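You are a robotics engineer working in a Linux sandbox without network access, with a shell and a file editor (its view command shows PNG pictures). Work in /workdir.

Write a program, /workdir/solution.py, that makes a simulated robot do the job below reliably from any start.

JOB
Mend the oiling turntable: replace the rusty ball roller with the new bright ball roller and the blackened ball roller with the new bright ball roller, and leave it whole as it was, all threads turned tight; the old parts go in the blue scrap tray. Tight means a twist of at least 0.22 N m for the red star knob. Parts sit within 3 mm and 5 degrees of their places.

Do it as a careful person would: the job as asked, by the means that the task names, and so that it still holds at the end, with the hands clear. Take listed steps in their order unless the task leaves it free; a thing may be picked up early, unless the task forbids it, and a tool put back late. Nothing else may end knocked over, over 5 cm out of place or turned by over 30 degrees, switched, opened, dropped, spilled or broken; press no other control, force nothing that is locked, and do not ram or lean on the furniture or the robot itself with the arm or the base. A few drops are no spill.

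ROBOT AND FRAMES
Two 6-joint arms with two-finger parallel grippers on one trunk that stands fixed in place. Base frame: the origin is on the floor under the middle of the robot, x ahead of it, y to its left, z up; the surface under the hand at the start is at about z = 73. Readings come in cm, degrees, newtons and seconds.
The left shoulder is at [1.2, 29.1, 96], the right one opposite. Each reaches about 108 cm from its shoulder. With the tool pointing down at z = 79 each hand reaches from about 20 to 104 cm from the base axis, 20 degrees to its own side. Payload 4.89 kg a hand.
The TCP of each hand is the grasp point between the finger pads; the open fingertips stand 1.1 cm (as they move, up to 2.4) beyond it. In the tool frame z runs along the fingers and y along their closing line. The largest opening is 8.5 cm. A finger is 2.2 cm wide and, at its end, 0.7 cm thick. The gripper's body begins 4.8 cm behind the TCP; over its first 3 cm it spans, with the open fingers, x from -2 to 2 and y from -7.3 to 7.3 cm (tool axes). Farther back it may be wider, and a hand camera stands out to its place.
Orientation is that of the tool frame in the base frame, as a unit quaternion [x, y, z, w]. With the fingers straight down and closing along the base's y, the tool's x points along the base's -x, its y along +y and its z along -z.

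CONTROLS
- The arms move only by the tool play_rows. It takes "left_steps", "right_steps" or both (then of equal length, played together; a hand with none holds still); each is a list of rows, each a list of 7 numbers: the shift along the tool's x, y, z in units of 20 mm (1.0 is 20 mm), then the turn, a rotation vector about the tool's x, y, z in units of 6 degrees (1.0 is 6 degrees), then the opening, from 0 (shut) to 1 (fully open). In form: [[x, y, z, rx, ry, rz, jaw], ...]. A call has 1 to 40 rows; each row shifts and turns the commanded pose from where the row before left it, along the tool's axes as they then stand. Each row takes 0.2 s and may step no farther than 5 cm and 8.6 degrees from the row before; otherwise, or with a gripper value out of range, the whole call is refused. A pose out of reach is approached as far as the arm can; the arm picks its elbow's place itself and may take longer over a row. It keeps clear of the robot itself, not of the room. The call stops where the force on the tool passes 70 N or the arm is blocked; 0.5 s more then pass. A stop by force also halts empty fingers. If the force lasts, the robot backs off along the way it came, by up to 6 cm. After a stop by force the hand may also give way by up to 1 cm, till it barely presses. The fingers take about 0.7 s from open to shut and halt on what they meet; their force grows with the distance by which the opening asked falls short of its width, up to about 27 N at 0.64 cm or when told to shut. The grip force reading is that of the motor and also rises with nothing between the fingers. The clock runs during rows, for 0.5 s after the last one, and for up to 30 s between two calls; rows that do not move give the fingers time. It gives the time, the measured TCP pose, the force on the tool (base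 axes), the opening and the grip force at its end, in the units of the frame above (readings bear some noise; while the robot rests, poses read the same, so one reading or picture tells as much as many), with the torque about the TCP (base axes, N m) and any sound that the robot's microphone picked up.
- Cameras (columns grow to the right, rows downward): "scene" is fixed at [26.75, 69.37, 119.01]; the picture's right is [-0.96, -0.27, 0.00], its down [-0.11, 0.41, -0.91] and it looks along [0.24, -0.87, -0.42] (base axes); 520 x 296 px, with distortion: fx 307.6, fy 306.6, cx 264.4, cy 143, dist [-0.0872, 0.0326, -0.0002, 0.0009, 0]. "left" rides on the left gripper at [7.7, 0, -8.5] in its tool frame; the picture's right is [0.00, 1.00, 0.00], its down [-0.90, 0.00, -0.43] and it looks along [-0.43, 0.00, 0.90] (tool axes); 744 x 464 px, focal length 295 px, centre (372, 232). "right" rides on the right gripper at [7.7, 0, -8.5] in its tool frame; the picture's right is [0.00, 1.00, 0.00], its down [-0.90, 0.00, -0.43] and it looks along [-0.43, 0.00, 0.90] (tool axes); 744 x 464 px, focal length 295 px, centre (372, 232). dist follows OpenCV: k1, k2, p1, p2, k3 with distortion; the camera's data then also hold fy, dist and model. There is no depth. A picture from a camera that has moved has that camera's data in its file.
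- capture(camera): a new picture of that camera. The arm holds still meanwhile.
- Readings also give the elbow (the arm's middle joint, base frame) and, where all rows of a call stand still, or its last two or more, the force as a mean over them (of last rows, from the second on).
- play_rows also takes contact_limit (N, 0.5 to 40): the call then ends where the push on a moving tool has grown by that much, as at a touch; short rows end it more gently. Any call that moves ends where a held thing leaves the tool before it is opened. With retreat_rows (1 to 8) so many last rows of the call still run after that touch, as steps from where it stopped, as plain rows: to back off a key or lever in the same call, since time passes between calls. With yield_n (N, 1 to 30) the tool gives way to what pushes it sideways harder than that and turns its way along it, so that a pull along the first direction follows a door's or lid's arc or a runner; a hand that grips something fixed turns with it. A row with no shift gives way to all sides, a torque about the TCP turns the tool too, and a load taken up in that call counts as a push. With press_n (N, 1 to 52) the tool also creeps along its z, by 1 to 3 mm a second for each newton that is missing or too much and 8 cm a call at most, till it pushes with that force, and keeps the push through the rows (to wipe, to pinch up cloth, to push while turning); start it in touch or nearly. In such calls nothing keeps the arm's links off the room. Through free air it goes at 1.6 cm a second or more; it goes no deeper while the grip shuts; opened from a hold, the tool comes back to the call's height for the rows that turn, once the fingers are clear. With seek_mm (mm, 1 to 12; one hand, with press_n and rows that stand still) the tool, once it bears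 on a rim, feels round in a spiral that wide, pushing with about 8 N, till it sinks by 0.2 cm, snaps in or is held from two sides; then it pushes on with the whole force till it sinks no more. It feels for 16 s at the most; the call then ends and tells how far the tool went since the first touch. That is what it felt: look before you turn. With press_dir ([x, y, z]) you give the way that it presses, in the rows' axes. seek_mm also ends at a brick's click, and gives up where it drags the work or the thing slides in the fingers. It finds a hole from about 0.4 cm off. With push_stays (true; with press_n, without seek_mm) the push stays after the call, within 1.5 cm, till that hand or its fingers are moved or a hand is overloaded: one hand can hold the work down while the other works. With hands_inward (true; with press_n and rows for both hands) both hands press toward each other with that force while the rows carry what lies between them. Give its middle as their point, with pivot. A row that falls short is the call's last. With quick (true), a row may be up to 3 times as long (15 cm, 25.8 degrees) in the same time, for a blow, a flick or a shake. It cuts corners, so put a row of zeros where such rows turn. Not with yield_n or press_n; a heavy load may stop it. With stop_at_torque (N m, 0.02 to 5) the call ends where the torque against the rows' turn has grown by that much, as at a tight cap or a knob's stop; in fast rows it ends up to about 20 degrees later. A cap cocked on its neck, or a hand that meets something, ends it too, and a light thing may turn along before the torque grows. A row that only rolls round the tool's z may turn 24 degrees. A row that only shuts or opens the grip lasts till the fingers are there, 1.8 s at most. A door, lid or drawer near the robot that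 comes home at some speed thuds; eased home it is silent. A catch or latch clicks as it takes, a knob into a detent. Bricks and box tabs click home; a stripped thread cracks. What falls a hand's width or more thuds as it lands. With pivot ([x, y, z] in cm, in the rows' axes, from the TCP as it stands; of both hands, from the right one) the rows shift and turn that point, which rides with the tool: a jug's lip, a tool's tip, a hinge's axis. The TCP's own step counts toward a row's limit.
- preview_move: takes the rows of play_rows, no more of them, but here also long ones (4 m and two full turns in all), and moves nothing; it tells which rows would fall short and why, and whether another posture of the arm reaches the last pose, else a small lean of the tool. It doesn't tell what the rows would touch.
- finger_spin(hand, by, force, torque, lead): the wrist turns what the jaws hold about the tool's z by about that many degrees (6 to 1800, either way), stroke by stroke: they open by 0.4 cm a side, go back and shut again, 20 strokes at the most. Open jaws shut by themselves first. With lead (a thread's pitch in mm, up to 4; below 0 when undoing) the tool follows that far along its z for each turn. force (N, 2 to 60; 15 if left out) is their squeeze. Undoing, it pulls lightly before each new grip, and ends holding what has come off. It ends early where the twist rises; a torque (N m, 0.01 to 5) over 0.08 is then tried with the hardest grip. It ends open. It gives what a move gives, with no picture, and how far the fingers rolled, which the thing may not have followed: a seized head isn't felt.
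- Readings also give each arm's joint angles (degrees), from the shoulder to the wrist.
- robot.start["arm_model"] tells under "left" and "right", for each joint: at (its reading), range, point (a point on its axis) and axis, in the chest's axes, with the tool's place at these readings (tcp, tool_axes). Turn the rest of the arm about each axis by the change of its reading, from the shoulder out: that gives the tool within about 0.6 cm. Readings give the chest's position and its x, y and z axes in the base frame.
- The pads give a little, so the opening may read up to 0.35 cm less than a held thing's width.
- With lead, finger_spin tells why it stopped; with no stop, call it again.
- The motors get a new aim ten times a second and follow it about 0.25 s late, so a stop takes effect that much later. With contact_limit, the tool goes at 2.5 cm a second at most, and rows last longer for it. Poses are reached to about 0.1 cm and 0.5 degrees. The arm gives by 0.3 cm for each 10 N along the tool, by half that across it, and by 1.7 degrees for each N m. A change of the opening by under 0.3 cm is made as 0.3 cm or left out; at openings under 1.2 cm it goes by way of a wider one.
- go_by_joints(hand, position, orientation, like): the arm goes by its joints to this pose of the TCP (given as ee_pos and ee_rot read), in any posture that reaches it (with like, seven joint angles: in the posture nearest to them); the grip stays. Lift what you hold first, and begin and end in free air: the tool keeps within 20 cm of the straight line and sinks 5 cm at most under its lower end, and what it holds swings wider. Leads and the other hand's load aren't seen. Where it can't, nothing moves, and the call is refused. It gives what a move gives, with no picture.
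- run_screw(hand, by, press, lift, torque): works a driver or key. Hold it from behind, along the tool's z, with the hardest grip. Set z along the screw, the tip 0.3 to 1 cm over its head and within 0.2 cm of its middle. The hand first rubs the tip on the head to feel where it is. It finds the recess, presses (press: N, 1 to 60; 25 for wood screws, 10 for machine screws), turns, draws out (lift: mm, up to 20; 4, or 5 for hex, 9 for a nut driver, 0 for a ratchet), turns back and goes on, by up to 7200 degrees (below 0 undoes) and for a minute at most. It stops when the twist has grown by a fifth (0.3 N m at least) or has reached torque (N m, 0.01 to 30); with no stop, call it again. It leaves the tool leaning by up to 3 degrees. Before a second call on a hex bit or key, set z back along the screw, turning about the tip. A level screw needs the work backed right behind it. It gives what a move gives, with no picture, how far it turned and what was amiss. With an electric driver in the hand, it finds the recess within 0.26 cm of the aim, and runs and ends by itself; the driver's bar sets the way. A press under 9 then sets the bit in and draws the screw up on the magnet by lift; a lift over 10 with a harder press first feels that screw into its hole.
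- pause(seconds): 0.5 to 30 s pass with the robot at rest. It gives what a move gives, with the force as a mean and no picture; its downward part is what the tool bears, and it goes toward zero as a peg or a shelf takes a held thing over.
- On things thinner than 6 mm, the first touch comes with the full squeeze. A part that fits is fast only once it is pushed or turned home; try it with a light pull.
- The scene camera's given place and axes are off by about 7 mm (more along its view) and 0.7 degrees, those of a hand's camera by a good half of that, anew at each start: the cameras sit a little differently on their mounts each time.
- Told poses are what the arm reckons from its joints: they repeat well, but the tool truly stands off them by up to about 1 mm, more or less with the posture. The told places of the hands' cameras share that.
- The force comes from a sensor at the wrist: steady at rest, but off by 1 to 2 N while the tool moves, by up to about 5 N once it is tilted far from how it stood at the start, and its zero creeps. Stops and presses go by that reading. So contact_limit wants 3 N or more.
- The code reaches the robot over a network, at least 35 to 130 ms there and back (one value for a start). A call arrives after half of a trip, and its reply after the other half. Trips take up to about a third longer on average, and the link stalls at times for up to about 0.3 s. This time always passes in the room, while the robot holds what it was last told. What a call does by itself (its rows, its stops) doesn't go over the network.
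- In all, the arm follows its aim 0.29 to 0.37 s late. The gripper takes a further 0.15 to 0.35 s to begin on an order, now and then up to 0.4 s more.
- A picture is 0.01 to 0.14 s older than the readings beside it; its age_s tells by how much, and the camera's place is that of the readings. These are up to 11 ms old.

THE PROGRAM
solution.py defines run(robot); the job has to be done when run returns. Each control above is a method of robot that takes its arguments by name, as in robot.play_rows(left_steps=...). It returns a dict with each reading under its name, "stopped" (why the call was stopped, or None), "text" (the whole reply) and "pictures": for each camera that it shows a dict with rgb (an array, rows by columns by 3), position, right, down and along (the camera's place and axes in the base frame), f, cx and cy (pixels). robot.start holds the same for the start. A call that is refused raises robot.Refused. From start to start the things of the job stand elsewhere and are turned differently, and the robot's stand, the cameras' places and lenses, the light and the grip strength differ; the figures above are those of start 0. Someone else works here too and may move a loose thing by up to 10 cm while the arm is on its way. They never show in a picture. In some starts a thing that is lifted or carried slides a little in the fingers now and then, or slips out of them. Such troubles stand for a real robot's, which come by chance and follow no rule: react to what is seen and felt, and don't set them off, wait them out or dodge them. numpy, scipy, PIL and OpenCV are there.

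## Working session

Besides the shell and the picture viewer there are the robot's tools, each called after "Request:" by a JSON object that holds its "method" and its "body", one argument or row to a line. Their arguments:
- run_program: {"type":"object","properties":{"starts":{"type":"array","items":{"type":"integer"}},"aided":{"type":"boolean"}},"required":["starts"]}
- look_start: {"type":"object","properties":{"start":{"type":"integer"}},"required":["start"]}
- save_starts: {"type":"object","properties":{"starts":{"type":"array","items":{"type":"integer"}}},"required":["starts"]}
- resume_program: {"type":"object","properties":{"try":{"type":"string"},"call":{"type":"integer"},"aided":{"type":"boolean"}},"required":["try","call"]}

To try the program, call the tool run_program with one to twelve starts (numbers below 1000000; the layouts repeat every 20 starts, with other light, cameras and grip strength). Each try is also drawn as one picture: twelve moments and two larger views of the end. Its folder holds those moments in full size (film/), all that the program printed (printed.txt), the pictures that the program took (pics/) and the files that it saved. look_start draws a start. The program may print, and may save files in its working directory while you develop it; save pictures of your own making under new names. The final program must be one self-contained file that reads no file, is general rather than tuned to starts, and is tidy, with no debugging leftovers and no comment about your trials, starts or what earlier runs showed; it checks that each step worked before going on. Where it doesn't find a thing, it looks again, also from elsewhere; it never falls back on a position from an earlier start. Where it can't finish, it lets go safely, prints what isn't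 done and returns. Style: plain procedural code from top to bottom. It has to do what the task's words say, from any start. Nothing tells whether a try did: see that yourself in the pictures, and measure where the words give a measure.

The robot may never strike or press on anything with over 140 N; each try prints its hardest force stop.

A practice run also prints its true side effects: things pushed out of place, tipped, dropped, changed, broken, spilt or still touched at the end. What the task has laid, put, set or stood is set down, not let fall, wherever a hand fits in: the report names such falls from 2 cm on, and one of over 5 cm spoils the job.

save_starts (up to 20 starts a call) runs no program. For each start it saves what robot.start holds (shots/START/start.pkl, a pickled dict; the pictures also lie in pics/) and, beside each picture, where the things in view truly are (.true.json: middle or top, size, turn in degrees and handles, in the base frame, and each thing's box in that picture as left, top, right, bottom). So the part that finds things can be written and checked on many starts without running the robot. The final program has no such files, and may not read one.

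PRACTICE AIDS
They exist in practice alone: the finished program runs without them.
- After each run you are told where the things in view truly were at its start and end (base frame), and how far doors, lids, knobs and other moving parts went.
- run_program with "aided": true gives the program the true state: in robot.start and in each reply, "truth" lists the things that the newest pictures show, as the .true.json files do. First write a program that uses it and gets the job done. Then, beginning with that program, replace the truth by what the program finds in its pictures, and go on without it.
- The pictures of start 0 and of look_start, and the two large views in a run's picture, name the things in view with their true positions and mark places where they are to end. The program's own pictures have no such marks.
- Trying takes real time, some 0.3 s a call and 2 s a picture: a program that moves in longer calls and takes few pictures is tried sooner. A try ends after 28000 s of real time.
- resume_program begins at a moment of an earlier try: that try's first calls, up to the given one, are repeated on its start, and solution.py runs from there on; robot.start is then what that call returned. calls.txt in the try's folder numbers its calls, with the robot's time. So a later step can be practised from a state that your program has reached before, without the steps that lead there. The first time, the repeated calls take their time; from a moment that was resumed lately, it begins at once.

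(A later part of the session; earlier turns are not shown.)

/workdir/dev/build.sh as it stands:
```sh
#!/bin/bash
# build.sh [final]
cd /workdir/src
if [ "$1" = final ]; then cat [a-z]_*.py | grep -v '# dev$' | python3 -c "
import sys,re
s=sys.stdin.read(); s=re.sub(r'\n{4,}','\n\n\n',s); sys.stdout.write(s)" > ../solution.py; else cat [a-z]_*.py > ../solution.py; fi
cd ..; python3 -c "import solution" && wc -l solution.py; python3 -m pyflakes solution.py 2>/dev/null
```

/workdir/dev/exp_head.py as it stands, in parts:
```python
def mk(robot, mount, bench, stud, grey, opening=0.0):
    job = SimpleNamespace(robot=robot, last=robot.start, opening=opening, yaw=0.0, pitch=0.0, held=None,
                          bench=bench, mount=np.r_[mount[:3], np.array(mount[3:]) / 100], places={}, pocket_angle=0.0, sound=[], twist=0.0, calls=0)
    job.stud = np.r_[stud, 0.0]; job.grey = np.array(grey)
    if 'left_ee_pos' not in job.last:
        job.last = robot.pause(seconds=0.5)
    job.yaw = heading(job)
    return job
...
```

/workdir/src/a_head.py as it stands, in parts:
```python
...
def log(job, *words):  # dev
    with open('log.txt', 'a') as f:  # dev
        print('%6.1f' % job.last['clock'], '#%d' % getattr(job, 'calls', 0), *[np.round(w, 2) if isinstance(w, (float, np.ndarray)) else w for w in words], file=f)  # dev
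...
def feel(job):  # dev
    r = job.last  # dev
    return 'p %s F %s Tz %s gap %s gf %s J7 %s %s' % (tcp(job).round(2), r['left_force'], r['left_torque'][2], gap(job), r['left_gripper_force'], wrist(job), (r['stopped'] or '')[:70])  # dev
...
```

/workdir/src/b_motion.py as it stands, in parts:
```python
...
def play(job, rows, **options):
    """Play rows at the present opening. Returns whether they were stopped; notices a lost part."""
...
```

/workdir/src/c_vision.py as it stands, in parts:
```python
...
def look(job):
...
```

```bash
cd /workdir; for s in 32 33 35 36 37; do echo == $s; grep -E "fit (first|second)|MISHAP" runs/016_start$s/log.txt | cut -c1-200 | head -12; done; cat dev/exp.sh dev/exp_head.py; cat dev/off.py dev/pv.py
```

```text
== 32
 309.6 #231 fit first new roller nudge [0. 0. 0.] high 0.84 p [ 41.84 -13.63   6.13] F [0.9, 0.8, -0.7] Tz 0.01 gap 2.81 gf 44.6 J7 5.4 stopped in row 8 (left hand): the force on the tool changed by a
 313.4 #234 fit first new roller nudge [-0.15  0.    0.  ] high 1.0 p [ 41.7  -13.63   6.29] F [1.3, 0.8, 0.2] Tz 0.01 gap 2.81 gf 44.8 J7 5.7 stopped in row 7 (left hand): the force on the tool chang
 317.9 #238 fit first new roller nudge [-0.08 -0.13  0.  ] high 0.97 p [ 41.75 -13.75   6.26] F [0.6, 1.1, 0.3] Tz 0.01 gap 2.81 gf 44.7 J7 5.7 stopped in row 6 (left hand): the force on the tool chan
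 321.7 #241 fit first new roller nudge [ 0.07 -0.13  0.  ] high 0.85 p [ 41.85 -13.7    6.14] F [0.4, 1.0, -0.4] Tz 0.0 gap 2.81 gf 45.0 J7 5.6 stopped in row 8 (left hand): the force on the tool chan
 330.1 #249 fit first new roller nudge [ 0.15 -0.    0.  ] high 0.87 p [ 41.91 -13.65   6.16] F [-0.9, 0.7, -0.7] Tz 0.01 gap 2.81 gf 44.9 J7 5.4 stopped in row 8 (left hand): the force on the tool ch
 333.9 #252 fit first new roller nudge [0.08 0.13 0.  ] high 0.95 p [ 41.85 -13.54   6.24] F [-0.3, -1.0, 0.7] Tz 0.01 gap 2.81 gf 45.0 J7 5.5 stopped in row 7 (left hand): the force on the tool chang
 338.3 #256 fit first new roller nudge [-0.08  0.13  0.  ] high 1.08 p [ 41.64 -13.49   6.37] F [-0.4, 0.7, 0.6] Tz 0.01 gap 2.81 gf 44.5 J7 5.5 stopped in row 6 (left hand): the force on the tool cha
 342.0 #259 fit first new roller nudge [-0.3  0.   0. ] high 1.11 p [ 41.49 -13.59   6.4 ] F [0.2, 0.1, 0.8] Tz 0.0 gap 2.81 gf 44.2 J7 5.7 stopped in row 7 (left hand): the force on the tool changed 
 346.7 #263 fit first new roller nudge [0.24 0.18 0.  ] high 0.93 p [ 41.95 -13.56   6.22] F [-1.0, -0.4, -0.1] Tz 0.01 gap 2.81 gf 44.4 J7 5.3 stopped in row 8 (left hand): the force on the tool chan
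 350.2 #266 fit first new roller nudge [-0.09 -0.29  0.  ] high 1.09 p [ 41.63 -13.91   6.38] F [0.0, 0.5, 0.8] Tz 0.02 gap 2.81 gf 44.8 J7 5.7 stopped in row 6 (left hand): the force on the tool chan
 353.9 #269 fit first new roller nudge [-0.09  0.29  0.  ] high 1.09 p [ 41.66 -13.4    6.38] F [0.3, 0.4, 0.3] Tz 0.01 gap 2.81 gf 44.8 J7 5.7 stopped in row 7 (left hand): the force on the tool chan
 357.5 #272 fit first new roller nudge [ 0.24 -0.18  0.  ] high 1.02 p [ 41.99 -13.81   6.31] F [-0.1, 0.5, -0.3] Tz 0.0 gap 2.81 gf 45.0 J7 5.5 stopped in row 6 (left hand): the force on the tool cha
== 33
 357.6 #274 fit first new roller nudge [0. 0. 0.] high -0.03 p [40.9  -6.66  5.2 ] F [-0.3, 0.7, 0.8] Tz -0.01 gap 2.77 gf 27.3 J7 81.8 stopped in row 13 (left hand): the force on the tool changed by 
 431.7 #335 fit second new roller nudge [0. 0. 0.] high 1.03 p [ 52.67 -11.92   6.21] F [0.1, 1.3, 0.9] Tz 0.0 gap 2.77 gf 27.8 J7 -1.8 stopped in row 7 (left hand): the force on the tool changed by a
 435.2 #338 fit second new roller nudge [-0.15  0.    0.  ] high 1.05 p [ 52.56 -11.91   6.23] F [1.2, 1.5, 0.4] Tz -0.01 gap 2.77 gf 27.0 J7 -1.6 stopped in row 6 (left hand): the force on the tool c
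 439.6 #342 fit second new roller nudge [-0.08 -0.13  0.  ] high 1.16 p [ 52.53 -12.03   6.34] F [0.7, 1.7, 0.1] Tz 0.0 gap 2.77 gf 28.0 J7 -1.6 stopped in row 6 (left hand): the force on the tool cha
 443.0 #345 fit second new roller nudge [ 0.07 -0.13  0.  ] high 1.12 p [ 52.69 -12.02   6.3 ] F [0.1, 1.1, 0.7] Tz -0.02 gap 2.77 gf 27.7 J7 -1.7 stopped in row 5 (left hand): the force on the tool c
 446.5 #348 fit second new roller nudge [ 0.15 -0.    0.  ] high 1.14 p [ 52.81 -11.98   6.32] F [0.0, 1.2, 0.9] Tz -0.01 gap 2.77 gf 27.6 J7 -1.7 stopped in row 6 (left hand): the force on the tool c
 453.7 #355 fit second new roller nudge [0.08 0.13 0.  ] high 1.03 p [ 52.67 -11.8    6.21] F [0.2, 0.6, -1.1] Tz -0.01 gap 2.77 gf 27.7 J7 -1.8 stopped in row 7 (left hand): the force on the tool cha
 458.3 #359 fit second new roller nudge [-0.08  0.13  0.  ] high 0.99 p [ 52.61 -11.86   6.17] F [2.0, 0.4, -1.0] Tz -0.01 gap 2.77 gf 27.5 J7 -1.7 stopped in row 7 (left hand): the force on the tool 
 463.3 #364 fit second new roller nudge [-0.3  0.   0. ] high 1.22 p [ 52.38 -11.98   6.4 ] F [0.1, 0.6, 0.6] Tz -0.01 gap 2.77 gf 27.6 J7 -1.5 stopped in row 5 (left hand): the force on the tool chan
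 468.3 #369 fit second new roller nudge [0.24 0.18 0.  ] high 1.22 p [ 52.93 -11.76   6.4 ] F [0.2, 0.7, 0.9] Tz -0.01 gap 2.77 gf 27.8 J7 -2.0 stopped in row 5 (left hand): the force on the tool chan
 471.5 #372 fit second new roller nudge [-0.09 -0.29  0.  ] high 1.22 p [ 52.57 -12.24   6.4 ] F [0.1, 0.6, 0.4] Tz -0.02 gap 2.77 gf 27.8 J7 -1.5 stopped in row 4 (left hand): the force on the tool c
 475.9 #376 fit second new roller nudge [-0.09  0.29  0.  ] high 1.14 p [ 52.54 -11.74   6.32] F [1.5, -0.2, 0.6] Tz -0.01 gap 2.77 gf 27.7 J7 -1.8 stopped in row 6 (left hand): the force on the tool 
== 35
 318.2 #232 fit first new roller nudge [0. 0. 0.] high -0.08 p [45.18 -7.9   5.11] F [0.6, -0.4, 0.0] Tz 0.01 gap 2.75 gf 29.6 J7 -10.4 stopped in row 13 (left hand): the force on the tool changed by 
 394.6 #295 fit second new roller nudge [0. 0. 0.] high 0.96 p [ 57.59 -11.32   6.2 ] F [0.9, 0.3, -1.3] Tz 0.01 gap 2.75 gf 30.0 J7 35.6 stopped in row 7 (left hand): the force on the tool changed by
 398.4 #298 fit second new roller nudge [-0.15  0.    0.  ] high 1.02 p [ 57.52 -11.33   6.26] F [1.0, 0.6, -0.4] Tz 0.0 gap 2.75 gf 29.8 J7 35.2 stopped in row 7 (left hand): the force on the tool ch
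 403.2 #302 fit second new roller nudge [-0.08 -0.13  0.  ] high 1.07 p [ 57.57 -11.46   6.31] F [0.7, 1.0, -0.2] Tz 0.02 gap 2.75 gf 29.7 J7 35.4 stopped in row 7 (left hand): the force on the tool c
 407.7 #306 fit second new roller nudge [ 0.07 -0.13  0.  ] high 1.09 p [ 57.64 -11.44   6.33] F [1.4, 2.9, -0.5] Tz 0.01 gap 2.75 gf 29.5 J7 35.5 stopped in row 6 (left hand): the force on the tool c
 411.4 #309 fit second new roller nudge [ 0.15 -0.    0.  ] high 0.98 p [ 57.68 -11.32   6.22] F [-0.6, 0.6, -0.1] Tz 0.0 gap 2.75 gf 29.8 J7 35.3 stopped in row 6 (left hand): the force on the tool c
 415.3 #312 fit second new roller nudge [0.08 0.13 0.  ] high 0.97 p [ 57.64 -11.26   6.21] F [-0.2, -0.8, -0.3] Tz -0.01 gap 2.75 gf 30.1 J7 35.2 stopped in row 7 (left hand): the force on the tool c
 423.9 #320 fit second new roller nudge [-0.08  0.13  0.  ] high 1.05 p [ 57.53 -11.26   6.29] F [1.1, -0.1, -0.5] Tz -0.01 gap 2.75 gf 29.8 J7 35.6 stopped in row 8 (left hand): the force on the tool
 427.5 #323 fit second new roller nudge [-0.3  0.   0. ] high 1.18 p [ 57.25 -11.32   6.42] F [0.5, 0.1, -0.5] Tz -0.02 gap 2.75 gf 29.6 J7 35.3 stopped in row 6 (left hand): the force on the tool cha
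 431.2 #326 fit second new roller nudge [0.24 0.18 0.  ] high 1.09 p [ 57.77 -11.19   6.33] F [-0.1, -0.5, 0.1] Tz 0.02 gap 2.75 gf 30.0 J7 35.4 stopped in row 6 (left hand): the force on the tool cha
 434.9 #329 fit second new roller nudge [-0.09 -0.29  0.  ] high 1.2 p [ 57.45 -11.57   6.44] F [0.6, 0.1, 0.1] Tz 0.02 gap 2.75 gf 30.3 J7 35.3 stopped in row 6 (left hand): the force on the tool cha
 438.3 #332 fit second new roller nudge [-0.09  0.29  0.  ] high 1.18 p [ 57.43 -11.05   6.42] F [0.2, -0.1, 0.2] Tz 0.01 gap 2.75 gf 30.2 J7 35.5 stopped in row 5 (left hand): the force on the tool c
== 36
 320.7 #227 fit first new roller nudge [0. 0. 0.] high 1.0 p [ 43.05 -17.12   6.22] F [0.3, -0.2, 0.9] Tz 0.02 gap 2.81 gf 33.9 J7 46.8 stopped in row 8 (left hand): the force on the tool changed by a
 324.4 #230 fit first new roller nudge [-0.15  0.    0.  ] high 1.08 p [ 42.85 -17.15   6.3 ] F [-0.6, 0.0, 0.8] Tz 0.01 gap 2.81 gf 33.7 J7 47.0 stopped in row 6 (left hand): the force on the tool ch
 329.0 #234 fit first new roller nudge [-0.08 -0.13  0.  ] high 1.05 p [ 42.98 -17.24   6.27] F [-0.8, 0.1, 0.9] Tz 0.03 gap 2.81 gf 34.0 J7 46.9 stopped in row 6 (left hand): the force on the tool ch
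 333.9 #238 fit first new roller nudge [ 0.07 -0.13  0.  ] high 1.06 p [ 43.12 -17.29   6.28] F [-0.3, -0.2, 1.3] Tz 0.01 gap 2.81 gf 33.8 J7 46.9 stopped in row 7 (left hand): the force on the tool c
 339.0 #242 fit first new roller nudge [ 0.15 -0.    0.  ] high 0.89 p [ 43.21 -17.14   6.11] F [0.2, 0.6, 0.5] Tz 0.01 gap 2.81 gf 33.8 J7 46.8 stopped in row 8 (left hand): the force on the tool cha
 343.2 #245 fit first new roller nudge [0.08 0.13 0.  ] high 0.82 p [ 43.19 -17.01   6.04] F [1.2, -0.7, -0.9] Tz 0.01 gap 2.81 gf 33.7 J7 46.7 stopped in row 8 (left hand): the force on the tool chan
 347.1 #248 fit first new roller nudge [-0.08  0.13  0.  ] high 0.97 p [ 43.08 -17.01   6.19] F [1.0, 0.0, 0.6] Tz 0.02 gap 2.81 gf 33.8 J7 46.8 stopped in row 7 (left hand): the force on the tool cha
 351.0 #251 fit first new roller nudge [-0.3  0.   0. ] high 1.08 p [ 42.75 -17.09   6.3 ] F [-0.9, -0.5, 0.9] Tz 0.02 gap 2.81 gf 34.1 J7 47.1 stopped in row 7 (left hand): the force on the tool chan
 355.9 #255 fit first new roller nudge [0.24 0.18 0.  ] high 0.91 p [ 43.22 -16.96   6.13] F [-0.3, -1.2, 0.3] Tz 0.0 gap 2.81 gf 33.8 J7 46.8 stopped in row 7 (left hand): the force on the tool chang
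 359.7 #258 fit first new roller nudge [-0.09 -0.29  0.  ] high 1.07 p [ 42.87 -17.42   6.29] F [0.0, -0.4, 0.9] Tz 0.02 gap 2.81 gf 33.7 J7 47.2 stopped in row 6 (left hand): the force on the tool ch
 365.5 #263 fit first new roller nudge [-0.09  0.29  0.  ] high 1.06 p [ 42.87 -16.8    6.28] F [-0.3, -0.4, 0.7] Tz 0.0 gap 2.81 gf 33.8 J7 46.8 stopped in row 7 (left hand): the force on the tool ch
 369.2 #266 fit first new roller nudge [ 0.24 -0.18  0.  ] high 1.03 p [ 43.28 -17.26   6.25] F [-1.0, 0.5, 1.3] Tz 0.0 gap 2.81 gf 34.0 J7 46.8 stopped in row 6 (left hand): the force on the tool cha
== 37
 327.0 #230 fit first new roller nudge [0. 0. 0.] high 0.93 p [45.61 -8.2   6.18] F [0.4, -0.4, -0.1] Tz 0.0 gap 2.77 gf 26.2 J7 -10.5 stopped in row 8 (left hand): the force on the tool changed by as
 331.0 #233 fit first new roller nudge [-0.15  0.    0.  ] high 0.99 p [45.52 -8.23  6.24] F [1.2, 0.1, 0.7] Tz 0.01 gap 2.77 gf 25.7 J7 -10.2 stopped in row 7 (left hand): the force on the tool chang
 335.9 #237 fit first new roller nudge [-0.08 -0.13  0.  ] high 1.02 p [45.54 -8.3   6.27] F [1.0, 0.3, 0.6] Tz 0.0 gap 2.77 gf 25.4 J7 -10.4 stopped in row 7 (left hand): the force on the tool change
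 340.1 #240 fit first new roller nudge [ 0.07 -0.13  0.  ] high 0.99 p [45.63 -8.28  6.24] F [-0.2, -0.1, 1.1] Tz 0.01 gap 2.77 gf 25.9 J7 -10.4 stopped in row 8 (left hand): the force on the tool cha
 345.9 #245 fit first new roller nudge [ 0.15 -0.    0.  ] high 0.98 p [45.71 -8.25  6.23] F [-0.4, -0.1, 1.1] Tz 0.01 gap 2.77 gf 25.5 J7 -10.2 stopped in row 6 (left hand): the force on the tool cha
 349.7 #248 fit first new roller nudge [0.08 0.13 0.  ] high 1.01 p [45.66 -8.13  6.26] F [-0.2, -0.6, 0.9] Tz 0.0 gap 2.77 gf 25.7 J7 -10.6 stopped in row 6 (left hand): the force on the tool changed
 354.8 #252 fit first new roller nudge [-0.08  0.13  0.  ] high 0.93 p [45.56 -8.14  6.18] F [1.7, -0.7, -0.5] Tz 0.01 gap 2.77 gf 26.0 J7 -10.4 stopped in row 7 (left hand): the force on the tool cha
 358.5 #255 fit first new roller nudge [-0.3  0.   0. ] high 1.17 p [45.31 -8.26  6.42] F [0.4, -0.2, 0.8] Tz 0.0 gap 2.77 gf 26.0 J7 -10.2 stopped in row 6 (left hand): the force on the tool changed 
 364.4 #260 fit first new roller nudge [0.24 0.18 0.  ] high 1.05 p [45.77 -8.13  6.3 ] F [-0.8, -0.7, 1.5] Tz 0.01 gap 2.77 gf 25.8 J7 -10.6 stopped in row 7 (left hand): the force on the tool change
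 370.3 #265 fit first new roller nudge [-0.09 -0.29  0.  ] high 1.17 p [45.49 -8.57  6.42] F [0.1, -0.5, 0.9] Tz 0.01 gap 2.77 gf 25.6 J7 -9.8 stopped in row 6 (left hand): the force on the tool chang
 374.0 #268 fit first new roller nudge [-0.09  0.29  0.  ] high 1.17 p [45.48 -7.95  6.42] F [0.6, -0.9, 1.1] Tz 0.0 gap 2.77 gf 25.6 J7 -10.2 stopped in row 6 (left hand): the force on the tool chang
 377.8 #271 fit first new roller nudge [ 0.24 -0.18  0.  ] high 1.09 p [45.77 -8.34  6.34] F [-0.3, 0.5, 1.1] Tz 0.01 gap 2.77 gf 25.8 J7 -10.6 stopped in row 6 (left hand): the force on the tool chan
#!/bin/bash
# exp.sh file : solution.py = library + experiment
cd /workdir; cat src/[a-x]_*.py dev/exp_head.py $1 > solution.py; python3 -c "import solution" && echo ok

def mk(robot, mount, bench, stud, grey, opening=0.0):
    job = SimpleNamespace(robot=robot, last=robot.start, opening=opening, yaw=0.0, pitch=0.0, held=None,
                          bench=bench, mount=np.r_[mount[:3], np.array(mount[3:]) / 100], places={}, pocket_angle=0.0, sound=[], twist=0.0, calls=0)
    job.stud = np.r_[stud, 0.0]; job.grey = np.array(grey)
    if 'left_ee_pos' not in job.last:
        job.last = robot.pause(seconds=0.5)
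    job.yaw = heading(job)
    return job
def yaws(job):
    look(job)
    return ' '.join('%s %s %s' % (t['name'][-5:], t['centre'], t['yaw']) for t in job.truth if t['name'] in ('red star knob', 'turntable base'))
import sys,glob,json,os,time,re
src=''.join(open(f).read() for f in sorted(glob.glob('/workdir/src/[a-x]_*.py')))
exec(src)
np.set_printoptions(suppress=True,linewidth=200)
def log(job,*w):
    if getattr(job,'verbose',True): print(*[np.round(x,2) if isinstance(x,(float,np.ndarray)) else x for x in w])
def true(job,name): return ''
CAMF=CAMERA_AXES
def files(run): return sorted(glob.glob(f'/workdir/runs/{run}/pics/*_left.png'),key=lambda p:int(os.path.basename(p).split('_')[0]))[1:]
def numbers(run): return [int(l.split()[0]) for l in open(f'/workdir/runs/{run}/calls.txt') if 'capture' in l]
def pic(run,n): return files(run)[numbers(run).index(n)]
def load(run,n,gap=8.5):
    path=pic(run,n)
    d=json.load(open(path.replace('.png','.json')))
    rgb=cv2.imread(path)[...,::-1].copy()
    frame=np.column_stack([d['right'],d['down'],d['along']])
    v=SimpleNamespace(rgb=rgb,image=cv2.GaussianBlur(rgb.astype(np.float32),(0,0),0.6),position=np.array(d['position']),f=d['f'],middle=np.array([d['cx'],d['cy']]),frame=frame,axes=frame@CAMF.T,gap=gap,n=n)
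    v.tcp=v.position-v.axes@CAMERA
    return v
def nums(s): return np.array([float(x) for x in s.split()])
def mkjob(run):
    L=open(f'/workdir/runs/{run}/log.txt').read()
    m=re.findall(r'mount \[(.*?)\] \[(.*?)\] stud \[(.*?)\].*bench (\S+)',L)[-1]
    g=re.search(r'grey \[(.*?)\]',L).group(1)
    return SimpleNamespace(mount=np.r_[nums(m[0]),nums(m[1])/100],stud=nums(m[2]),bench=float(m[3]),grey=nums(g),places={},held=None,sound=[],pocket_angle=0.0,cone_angle=0.0)
def survey_views(run): return [load(run,n) for n in numbers(run)[:7]]
def things(i):
    seen={}
    for c in ['scene','left','right']:
        for t in json.load(open(f'/workdir/shots/{i%20}/pics/000_{c}.true.json'))['things']:
            seen[(t['name'],tuple(t.get('centre',t.get('top'))))]=t
    return list(seen.values())
def tile(ims,cols,scale=1):
    ims=[cv2.resize(i,None,fx=scale,fy=scale,interpolation=cv2.INTER_AREA if scale<1 else cv2.INTER_NEAREST) for i in ims]
    while len(ims)%cols: ims.append(ims[0]*0)
    return np.vstack([np.hstack(ims[i:i+cols]) for i in range(0,len(ims),cols)])
def draw_map(h):
    im=cv2.applyColorMap(np.uint8(np.clip(h,0,14)/14*255),cv2.COLORMAP_JET); im[h==0]=200; im[h>=UNSEEN]=0
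    return im[::-1,::-1].copy()
def setup(run):
    job=mkjob(run); job.verbose=False; vs=survey_views(run)
    job.tray=spot_tray(job,vs)
    job.places.update({name: job.stud + [0, 0, SEAT[name]] for name in ('knob', 'washer', 'disc')})
    for name in ('first new roller','second new roller'): job.places[name]=spot_anywhere(job,vs,name)
    map_bench(job,vs); job.verbose=True
    return job,vs
# pv.py run scale cols n[:x0,y0,x1,y1] ...
exec(open('/workdir/dev/off.py').read())
run=sys.argv[1]; ims=[]
for a in sys.argv[4:]:
    r=run
    if '/' in a: r,a=a.split('/')
    n,*c=a.split(':'); n=min(numbers(r),key=lambda k:abs(k-int(n)))
    im=cv2.imread(pic(r,n))
    if c: x0,y0,x1,y1=map(int,c[0].split(',')); im=im[y0:y1,x0:x1].copy()
    cv2.putText(im,str(n),(3,14),0,0.5,(0,255,255),1); ims.append(im)
cv2.imwrite('/workdir/dev/a.png',tile(ims,int(sys.argv[3]),float(sys.argv[2])))
```

```bash
cd /workdir; grep -E "mount|grey" runs/016_start37/log.txt | cut -c1-220; grep -B12 -m1 "fit first" runs/016_start37/log.txt | cut -c1-250
cat > dev/e1.py <<'EOF'
def run(robot):
    job = mk(robot, [0,0,0,0,0,0], 73.0, [45,-8], [5,0,0])
    print(feel(job))
    for k in range(3):
        play(job, [np.zeros(6)] * 5, press_n=8); print('press 8', feel(job))
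    play(job, [[0,0,0,0,0,s] for s in (1,1,-1,-1,-1,-1,1,1)], press_n=8); print('wiggle', feel(job))
    play(job, [np.zeros(6)] * 5, press_n=15); print('press 15', feel(job))
    look(job); print([t for t in job.truth if 'bright' in t['name']])
EOF
bash dev/exp.sh dev/e1.py
```

```text
  22.4 #18 turntable [52.2 -8.4  0. ] 0.42 grey [ 5.1  -0.08  0.01]
  42.5 #38 mount [-0.14  0.12 -0.55] [ 0.08 -0.35 -0.25] stud [52.41 -8.75  0.  ] disc [0.   0.01] bench 73.0 share 0.92 T [52.4, -8.7, 77.6] y-94.0 t0
  55.6 #44 mount [-0.14  0.12 -0.54] [ 0.08 -0.35 -0.25] stud [52.41 -8.75  0.  ] disc [0.   0.01] bench 72.99 share 0.92 T [52.4, -8.7, 77.6] y-94.0 t0
 801.9 #542 wind 0.11 p [52.35 -8.79 10.99] F [0.6, 1.1, 1.8] Tz -0.11 gap 3.95 gf 26.0 J7 -81.7 stopped in row 32 (left hand): the torque grew by the amount asked; th
 814.9 #549 wind 0.3 p [52.32 -8.79 10.99] F [0.2, 0.7, 2.4] Tz -0.13 gap 3.95 gf 25.7 J7 45.5 stopped in row 11 (left hand): the torque grew by the amount asked; th
 823.3 #556 wind 0.3 p [52.35 -8.79 10.95] F [0.3, 0.1, 1.0] Tz -0.26 gap 3.95 gf 25.9 J7 83.2 stopped in row 3 (left hand): the torque grew by the amount asked; the
 299.8 #209    pocket [ 57.61 -13.18   1.5 ] score 0.78 {'steel': 12, 'rust': 0, 'soot': 163} [-0.54  0.16  0.02]
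 299.8 #209 BASE [52.41 -8.77 -0.  ] 31.75 ['steel', 'steel', None, 'steel', 'soot'] T [52.4, -8.7, 77.6] y-94.0 t0
 304.3 #213    spot first new roller [ 33.62 -24.4    0.6 ] score 0.81
 304.3 #213 FOUND first new roller [ 33.63 -24.44   0.58] share 0.88 T [33.6, -24.4, 75.0] y-76.0 t0
 304.3 #214 attitude first new roller -70 0.0 room 1.17
 309.6 #218    measure (1.4, 2.22) [ 33.63 -24.43   0.58] moved [-0.    0.01 -0.  ] score 0.89 share 0.92
 314.8 #221 closed first new roller p [ 33.65 -24.4    4.33] F [0.1, -0.2, 1.3] Tz 0.02 gap 2.77 gf 25.7 J7 -13.2 
 314.8 #222 HOLD first new roller score 0.66 fixed [0.   0.05 0.  ] 0.78 loose [-0.25  0.    0.22] -2.16 0.84 offset [-0.03 -0.01  3.74] T [ 0.03 -0.05  3.71] t0 
 320.3 #224 carried first new roller p [45.55 -8.22 12.75] F [-0.3, -0.4, 0.1] Tz 0.01 gap 2.77 gf 25.7 J7 -30.4 
 320.3 #225 attitude first new roller -50 0.0 room 2.59
 323.1 #228 HOLD first new roller score 0.71 fixed [0.   0.01 0.  ] 0.78 loose [-0.32  0.01  0.28] -2.88 0.84 offset [-0.02 -0.01  3.74] T [-0.01 -0.03  3.67] t0 
 323.1 #228    measure (1.16, 1.2) [45.58 -8.25  1.5 ] moved [-0.02  0.01 -0.  ] score 0.98 share 0.8
 327.0 #230 fit first new roller nudge [0. 0. 0.] high 0.93 p [45.61 -8.2   6.18] F [0.4, -0.4, -0.1] Tz 0.0 gap 2.77 gf 26.2 J7 -10.5 stopped in row 8 (left hand): the force on the tool changed by as much
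ok
```

Request:
{"method": "resume_program", "body": {
  "try": "016_start37",
  "call": 230,
  "aided": true
}}

```text
start 37: the program ran to its end; ended at 337 s after 6 calls; force stops 0; side effects: turn roller1 is still touched; picture: runs/017_start37/film.png
truly, at the start (base frame, cm): turntable base middle [52.4, -8.7, 77.6], turned -94.0 degrees; bright ball roller middle [33.6, -24.4, 75.0], turned -76.0 degrees; bright ball roller middle [49.9, -15.0, 75.9], turned -94.0 degrees; bright ball roller middle [41.4, -25.4, 74.4], turned -132.0 degrees; turntable disc middle [52.4, -8.7, 80.8], turned -94.0 degrees; brass bush middle [52.4, -8.7, 78.3], turned -94.0 degrees; wide washer middle [52.4, -8.7, 81.1], turned -94.0 degrees; red star knob middle [52.4, -8.7, 82.4], turned -94.0 degrees; turn scrap top [40.0, 12.9, 73.4], turned -95.0 degrees; yellow duster middle [57.0, -46.4, 75.8], its own corners [[54.4, -43.5, 73.9], [57.6, -54.3, 73.7], [56.2, -43.5, 78.1], [58.3, -37.4, 76.5]], 18% lying open; wax brush middle [38.5, -39.5, 78.3], turned -90.0 degrees; red stain bottle middle [38.5, -46.7, 77.0], turned -90.0 degrees; blue scrap tray middle [40.0, 12.9, 74.5], turned -95.0 degrees; spare roller holder middle [34.3, -27.1, 73.9], turned -76.0 degrees; black stain bottle middle [31.0, -43.1, 77.0], turned -90.0 degrees; cork block middle [38.5, -53.9, 76.5], turned -90.0 degrees
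truly, at the end (base frame, cm): turntable base middle [52.4, -8.7, 77.6], turned -94.0 degrees; bright ball roller middle [45.6, -8.3, 75.9], turned -55.0 degrees; bright ball roller middle [49.9, -15.0, 75.9], turned -94.0 degrees; bright ball roller middle [41.4, -25.4, 74.4], turned -132.0 degrees; bright ball roller middle [58.2, -5.1, 75.9], turned -94.0 degrees; bright ball roller middle [50.8, -2.1, 75.9], turned -94.0 degrees; turntable disc middle [57.2, 22.4, 76.5], turned -94.0 degrees; wide washer middle [36.7, -14.4, 73.2], turned -25.0 degrees; red star knob middle [52.4, -26.0, 74.0], turned -74.0 degrees; blackened ball roller middle [57.6, -13.1, 75.9], turned -94.0 degrees; pale drawer middle [33.5, -5.0, 77.4], turned -83.0 degrees; blue scrap tray middle [40.0, 12.9, 74.5], turned -95.0 degrees; spare roller holder middle [34.3, -27.1, 73.9], turned -76.0 degrees; turntable leaflet middle [75.4, -7.8, 86.3], turned -87.0 degrees; wax brush middle [38.5, -39.5, 78.3], turned -90.0 degrees; black stain bottle middle [31.0, -43.1, 77.0], turned -90.0 degrees
p [45.6  -8.2   6.17] F [0.4, -0.4, -0.1] Tz 0.0 gap 2.77 gf 25.9 J7 -10.5 stopped in row 8 (left hand): the force on the tool changed by as much
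press 8 p [45.6  -8.2   5.23] F [-1.1, 0.9, 8.0] Tz 0.04 gap 2.77 gf 25.4 J7 -10.4 
press 8 p [45.6  -8.2   5.23] F [-1.1, 0.9, 7.8] Tz 0.03 gap 2.77 gf 25.7 J7 -10.4 
press 8 p [45.61 -8.21  5.23] F [-0.8, 0.9, 6.2] Tz 0.03 gap 2.77 gf 25.6 J7 -10.4 
wiggle p [45.58 -8.21  5.22] F [-1.1, 1.4, 8.6] Tz 0.05 gap 2.77 gf 25.6 J7 -9.8 
press 15 p [45.59 -8.22  5.21] F [-2.0, 2.3, 13.3] Tz 0.04 gap 2.77 gf 25.3 J7 -9.9 
[{'name': 'bright ball roller', 'centre': [45.6, -8.3, 75.9], 'size': [2.8, 2.8, 2.8], 'yaw': -55.0, 'tilt': 0, 'foot_top_z': [74.5, 77.3]}, {'name': 'bright ball roller', 'centre': [49.9, -15.0, 75.9], 'size': [2.8, 2.8, 2.8], 'yaw': -94.0, 'tilt': 0, 'foot_top_z': [74.5, 77.3]}, {'name': 'bright ball roller', 'centre': [41.4, -25.4, 74.4], 'size': [2.8, 2.8, 2.8], 'yaw': -132.0, 'tilt': 0, 'foot_top_z': [73.0, 75.8]}, {'name': 'bright ball roller', 'centre': [58.2, -5.1, 75.9], 'size': [2.8, 2.8, 2.8], 'yaw': -94.0, 'tilt': 0, 'foot_top_z': [74.5, 77.3]}, {'name': 'bright ball roller', 'centre': [50.8, -2.1, 75.9], 'size': [2.8, 2.8, 2.8], 'yaw': -94.0, 'tilt': 0, 'foot_top_z': [74.5, 77.3]}]
```

```bash
cd /workdir; bash dev/build.sh; python3 - <<'EOF'
import glob,re,collections
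import numpy as np
D=collections.defaultdict(list)
for f in glob.glob('runs/01[46]_start*/log.txt'):
    L=open(f).read().split('\n')
    for a,b in zip(L,L[1:]):
        m=re.search(r'FOUND (.*?) \[.*share (\S+).* t(\S+)$',b); s=re.search(r'score (\S+)',a)
        if m and s: D[m.group(1).replace('first ','').replace('second ','')].append((float(s.group(1)),float(m.group(2)),m.group(3),f[5:16],b.split()[1]))
for k,v in D.items():
    v.sort(); print(k,len(v),'score pct',np.percentile([x[0] for x in v],[1,10,50]).round(2),'share',np.percentile([x[1] for x in v],[1,10,50]).round(2)); print('   ',v[:4]); print('   ',sorted(v,key=lambda x:x[1])[:3])
EOF
python3 dev/pv.py 016_start36 0.67 2 405 407 409 411 016_start28/262 016_start28/264; grep -E "#(39[0-9]|40[0-9]|41[0-9]) " runs/016_start36/log.txt | cut -c1-200;  grep -E "#(25[0-9]|26[0-9]|27[0-9]) " runs/016_start28/log.txt | cut -c1-200
```

```text
1187 solution.py
knob 70 score pct [0.49 0.49 0.93] share [0.8  0.85 0.99]
    [(0.48, 0.84, '0', '016_start26', '#462'), (0.49, 0.8, '0', '014_start24', '#458'), (0.49, 0.8, '0', '014_start24', '#49'), (0.49, 0.85, '0', '014_start25', '#49')]
    [(0.49, 0.8, '0', '014_start24', '#458'), (0.49, 0.8, '0', '014_start24', '#49'), (0.48, 0.84, '0', '016_start26', '#462')]
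washer 70 score pct [0.62 0.63 0.78] share [0.59 0.64 0.84]
    [(0.62, 0.65, '0', '016_start35', '#466'), (0.62, 0.66, '0', '016_start28', '#122'), (0.62, 0.67, '0', '016_start26', '#124'), (0.62, 0.68, '0', '014_start1/', '#363')]
    [(0.64, 0.59, '0', '014_start23', '#377'), (0.65, 0.59, '0', '016_start32', '#122'), (0.66, 0.61, '0', '014_start25', '#357')]
disc 70 score pct [0.41 0.45 0.52] share [0.77 0.83 0.86]
    [(0.4, 0.88, '0', '016_start35', '#169'), (0.41, 0.87, '0', '016_start35', '#148'), (0.42, 0.86, '0', '014_start23', '#347'), (0.42, 0.88, '0', '014_start23', '#146')]
    [(0.45, 0.76, '0', '016_start33', '#572'), (0.53, 0.78, '0', '014_start24', '#345'), (0.55, 0.8, '0', '016_start26', '#151')]
rusty roller 36 score pct [0.87 0.88 0.92] share [0.92 0.95 0.98]
    [(0.87, 0.92, '0', '016_start29', '#173'), (0.88, 0.96, '0', '014_start24', '#175'), (0.88, 0.97, '0', '016_start35', '#177'), (0.88, 0.98, '0', '016_start34', '#175')]
    [(0.87, 0.92, '0', '016_start29', '#173'), (0.93, 0.93, '0', '016_start28', '#206'), (0.94, 0.94, '0', '014_start22', '#202')]
new roller 82 score pct [0.36 0.78 0.83] share [0.39 0.86 0.92]
    [(0.35, 0.42, '0', '016_start36', '#454'), (0.36, 0.37, '0', '016_start36', '#428'), (0.37, 0.43, '0', '016_start36', '#467'), (0.37, 0.46, '0', '016_start36', '#441')]
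    [(0.36, 0.37, '0', '016_start36', '#428'), (0.38, 0.39, '0', '016_start36', '#415'), (0.35, 0.42, '0', '016_start36', '#454')]
blackened roller 35 score pct [0.66 0.86 0.88] share [0.59 0.9  0.96]
    [(0.56, 0.5, '29', '016_start28', '#259'), (0.85, 0.94, '0', '016_start35', '#243'), (0.86, 0.76, '0', '016_start28', '#240'), (0.86, 0.89, '0', '016_start29', '#234')]
    [(0.56, 0.5, '29', '016_start28', '#259'), (0.86, 0.76, '0', '016_start28', '#240'), (0.87, 0.79, '0', '014_start22', '#238')]
 522.8 #392    spot first new roller [ 34.61 -17.25  -0.09] score 0.82
 522.8 #392 FOUND first new roller [ 34.63 -17.27  -0.07] share 0.96 T [34.7, -17.3, 74.4] y116.0 t0
 522.8 #393 attitude first new roller 0 0.0 room 2.54
 526.9 #396    measure (1.4, 2.22) [ 34.68 -17.27  -0.07] moved [ 0.05  0.   -0.  ] score 0.81 share 0.91
 531.8 #399 closed first new roller p [ 34.68 -17.29   3.76] F [-0.8, -0.2, 0.9] Tz 0.01 gap 2.81 gf 33.6 J7 52.3 
 531.8 #400 HOLD first new roller score 0.5 fixed [-0.13  0.   -0.  ] 0.5 loose [ 0.39 -0.02 -0.69] -0.62 0.84 offset [-0.13  0.02  3.83] T [ 7.8  -2.85  3.03] t0 
 533.6 #401 STOP stopped in row 5 (left hand): the held thing left the tool; the commanded pose is now the measured one p [ 34.67 -17.26   9.05] F [-0.3, 0.4, 0.4] Tz -0.01 gap 0.0 gf 27.4 J7 52.3 sto
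 533.6 #401 MISHAP the first new roller left the fingers p [ 34.67 -17.26   9.05] F [-0.3, 0.4, 0.4] Tz -0.01 gap 0.0 gf 27.4 J7 52.3 stopped in row 5 (left hand): the held thing left the tool; the co
 540.1 #407    spot first new roller [ 34.27 -18.78   0.  ] score 0.16
 543.4 #411    spot first new roller [ 47.31 -10.98   2.5 ] score 0.36
 549.1 #415    spot first new roller [ 47.41 -10.24   2.8 ] score 0.38
 549.1 #415 FOUND first new roller [ 47.4  -10.36   2.74] share 0.39 T [48.2, -10.7, 75.9] y-91.0 t0
 549.1 #416 attitude first new roller 0 0.0 room 2.43
 553.1 #419    measure (1.4, 2.22) [ 47.4  -10.57   2.74] moved [ 0.01 -0.22 -0.  ] score 0.59 share 0.4
 325.4 #251 closed blackened roller p [53.55 -3.67  5.14] F [-0.6, 0.5, -0.1] Tz 0.01 gap 2.74 gf 36.1 J7 32.0 
 325.4 #252 HOLD blackened roller score 0.71 fixed [-0.06  0.02 -0.  ] 0.75 loose [-0.09 -0.    0.05] -1.08 0.76 offset [-0.07  0.    3.74] T [ 0.03 -0.02  3.6 ] t0 
 327.2 #253 STOP stopped in row 6 (left hand): the held thing left the tool; the commanded pose is now the measured one p [53.53 -3.68 13.64] F [-0.4, 0.1, -0.5] Tz 0.0 gap 0.0 gf 25.7 J7 32.2 stopped
 327.2 #253 MISHAP the blackened roller left the fingers p [53.53 -3.68 13.64] F [-0.4, 0.1, -0.5] Tz 0.0 gap 0.0 gf 25.7 J7 32.2 stopped in row 6 (left hand): the held thing left the tool; the comman
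 332.8 #259    spot blackened roller [54.01 -4.48  0.6 ] score 0.56
 332.8 #259 FOUND blackened roller [53.89 -4.42  0.9 ] share 0.5 T [53.6, -4.2, 76.6] y-101.0 t29
 336.8 #263 tray [37.07 23.02] [12.93  9.9 ] 65.38 T [37.1, 22.9, 74.5] y-114.0 t0
 336.8 #264 attitude blackened roller 0 0.0 room 0.17
 341.3 #267    measure (1.4, 2.22) [54.28 -4.47  0.9 ] moved [ 0.39 -0.04 -0.  ] score 0.5 share 0.41
 346.6 #270 closed blackened roller p [54.28 -4.45  5.06] F [0.0, 4.3, 3.7] Tz -0.01 gap 3.15 gf 35.6 J7 32.4 
 346.6 #271 HOLD blackened roller score 0.43 fixed [-0.33 -0.57 -0.  ] 0.35 loose [-0.18 -0.    0.04] -3.46 0.38 offset [-0.32 -0.6   4.15] T [ 0.69 -0.07  2.84] t29 
 353.1 #273 carried blackened roller p [36.16 20.99 14.3 ] F [-0.1, -0.6, -0.5] Tz 0.01 gap 2.89 gf 35.7 J7 13.3 
 353.1 #274 attitude blackened roller 30 0.0 room 1.04
 354.8 #276 HOLD blackened roller score 0.52 fixed [ 0.4   0.34 -0.  ] 0.38 loose [ 0.12  0.02 -0.27] -0.6 0.36 offset [-0.26 -0.23  4.68] T [0.75 0.1  3.17] t15 SLID
 354.8 #276 tray floor 90 1.0
 359.4 #278 set down blackened roller -0.49 p [35.88 21.07  4.59] F [-0.6, 0.0, -1.0] Tz 0.02 gap 2.89 gf 35.5 J7 44.0 
 360.6 #279 let go blackened roller [36.21 21.02 -0.09] p [35.88 21.07  4.59] F [-0.6, 0.0, -0.4] Tz 0.02 gap 4.26 gf 0.2 J7 44.0 
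```

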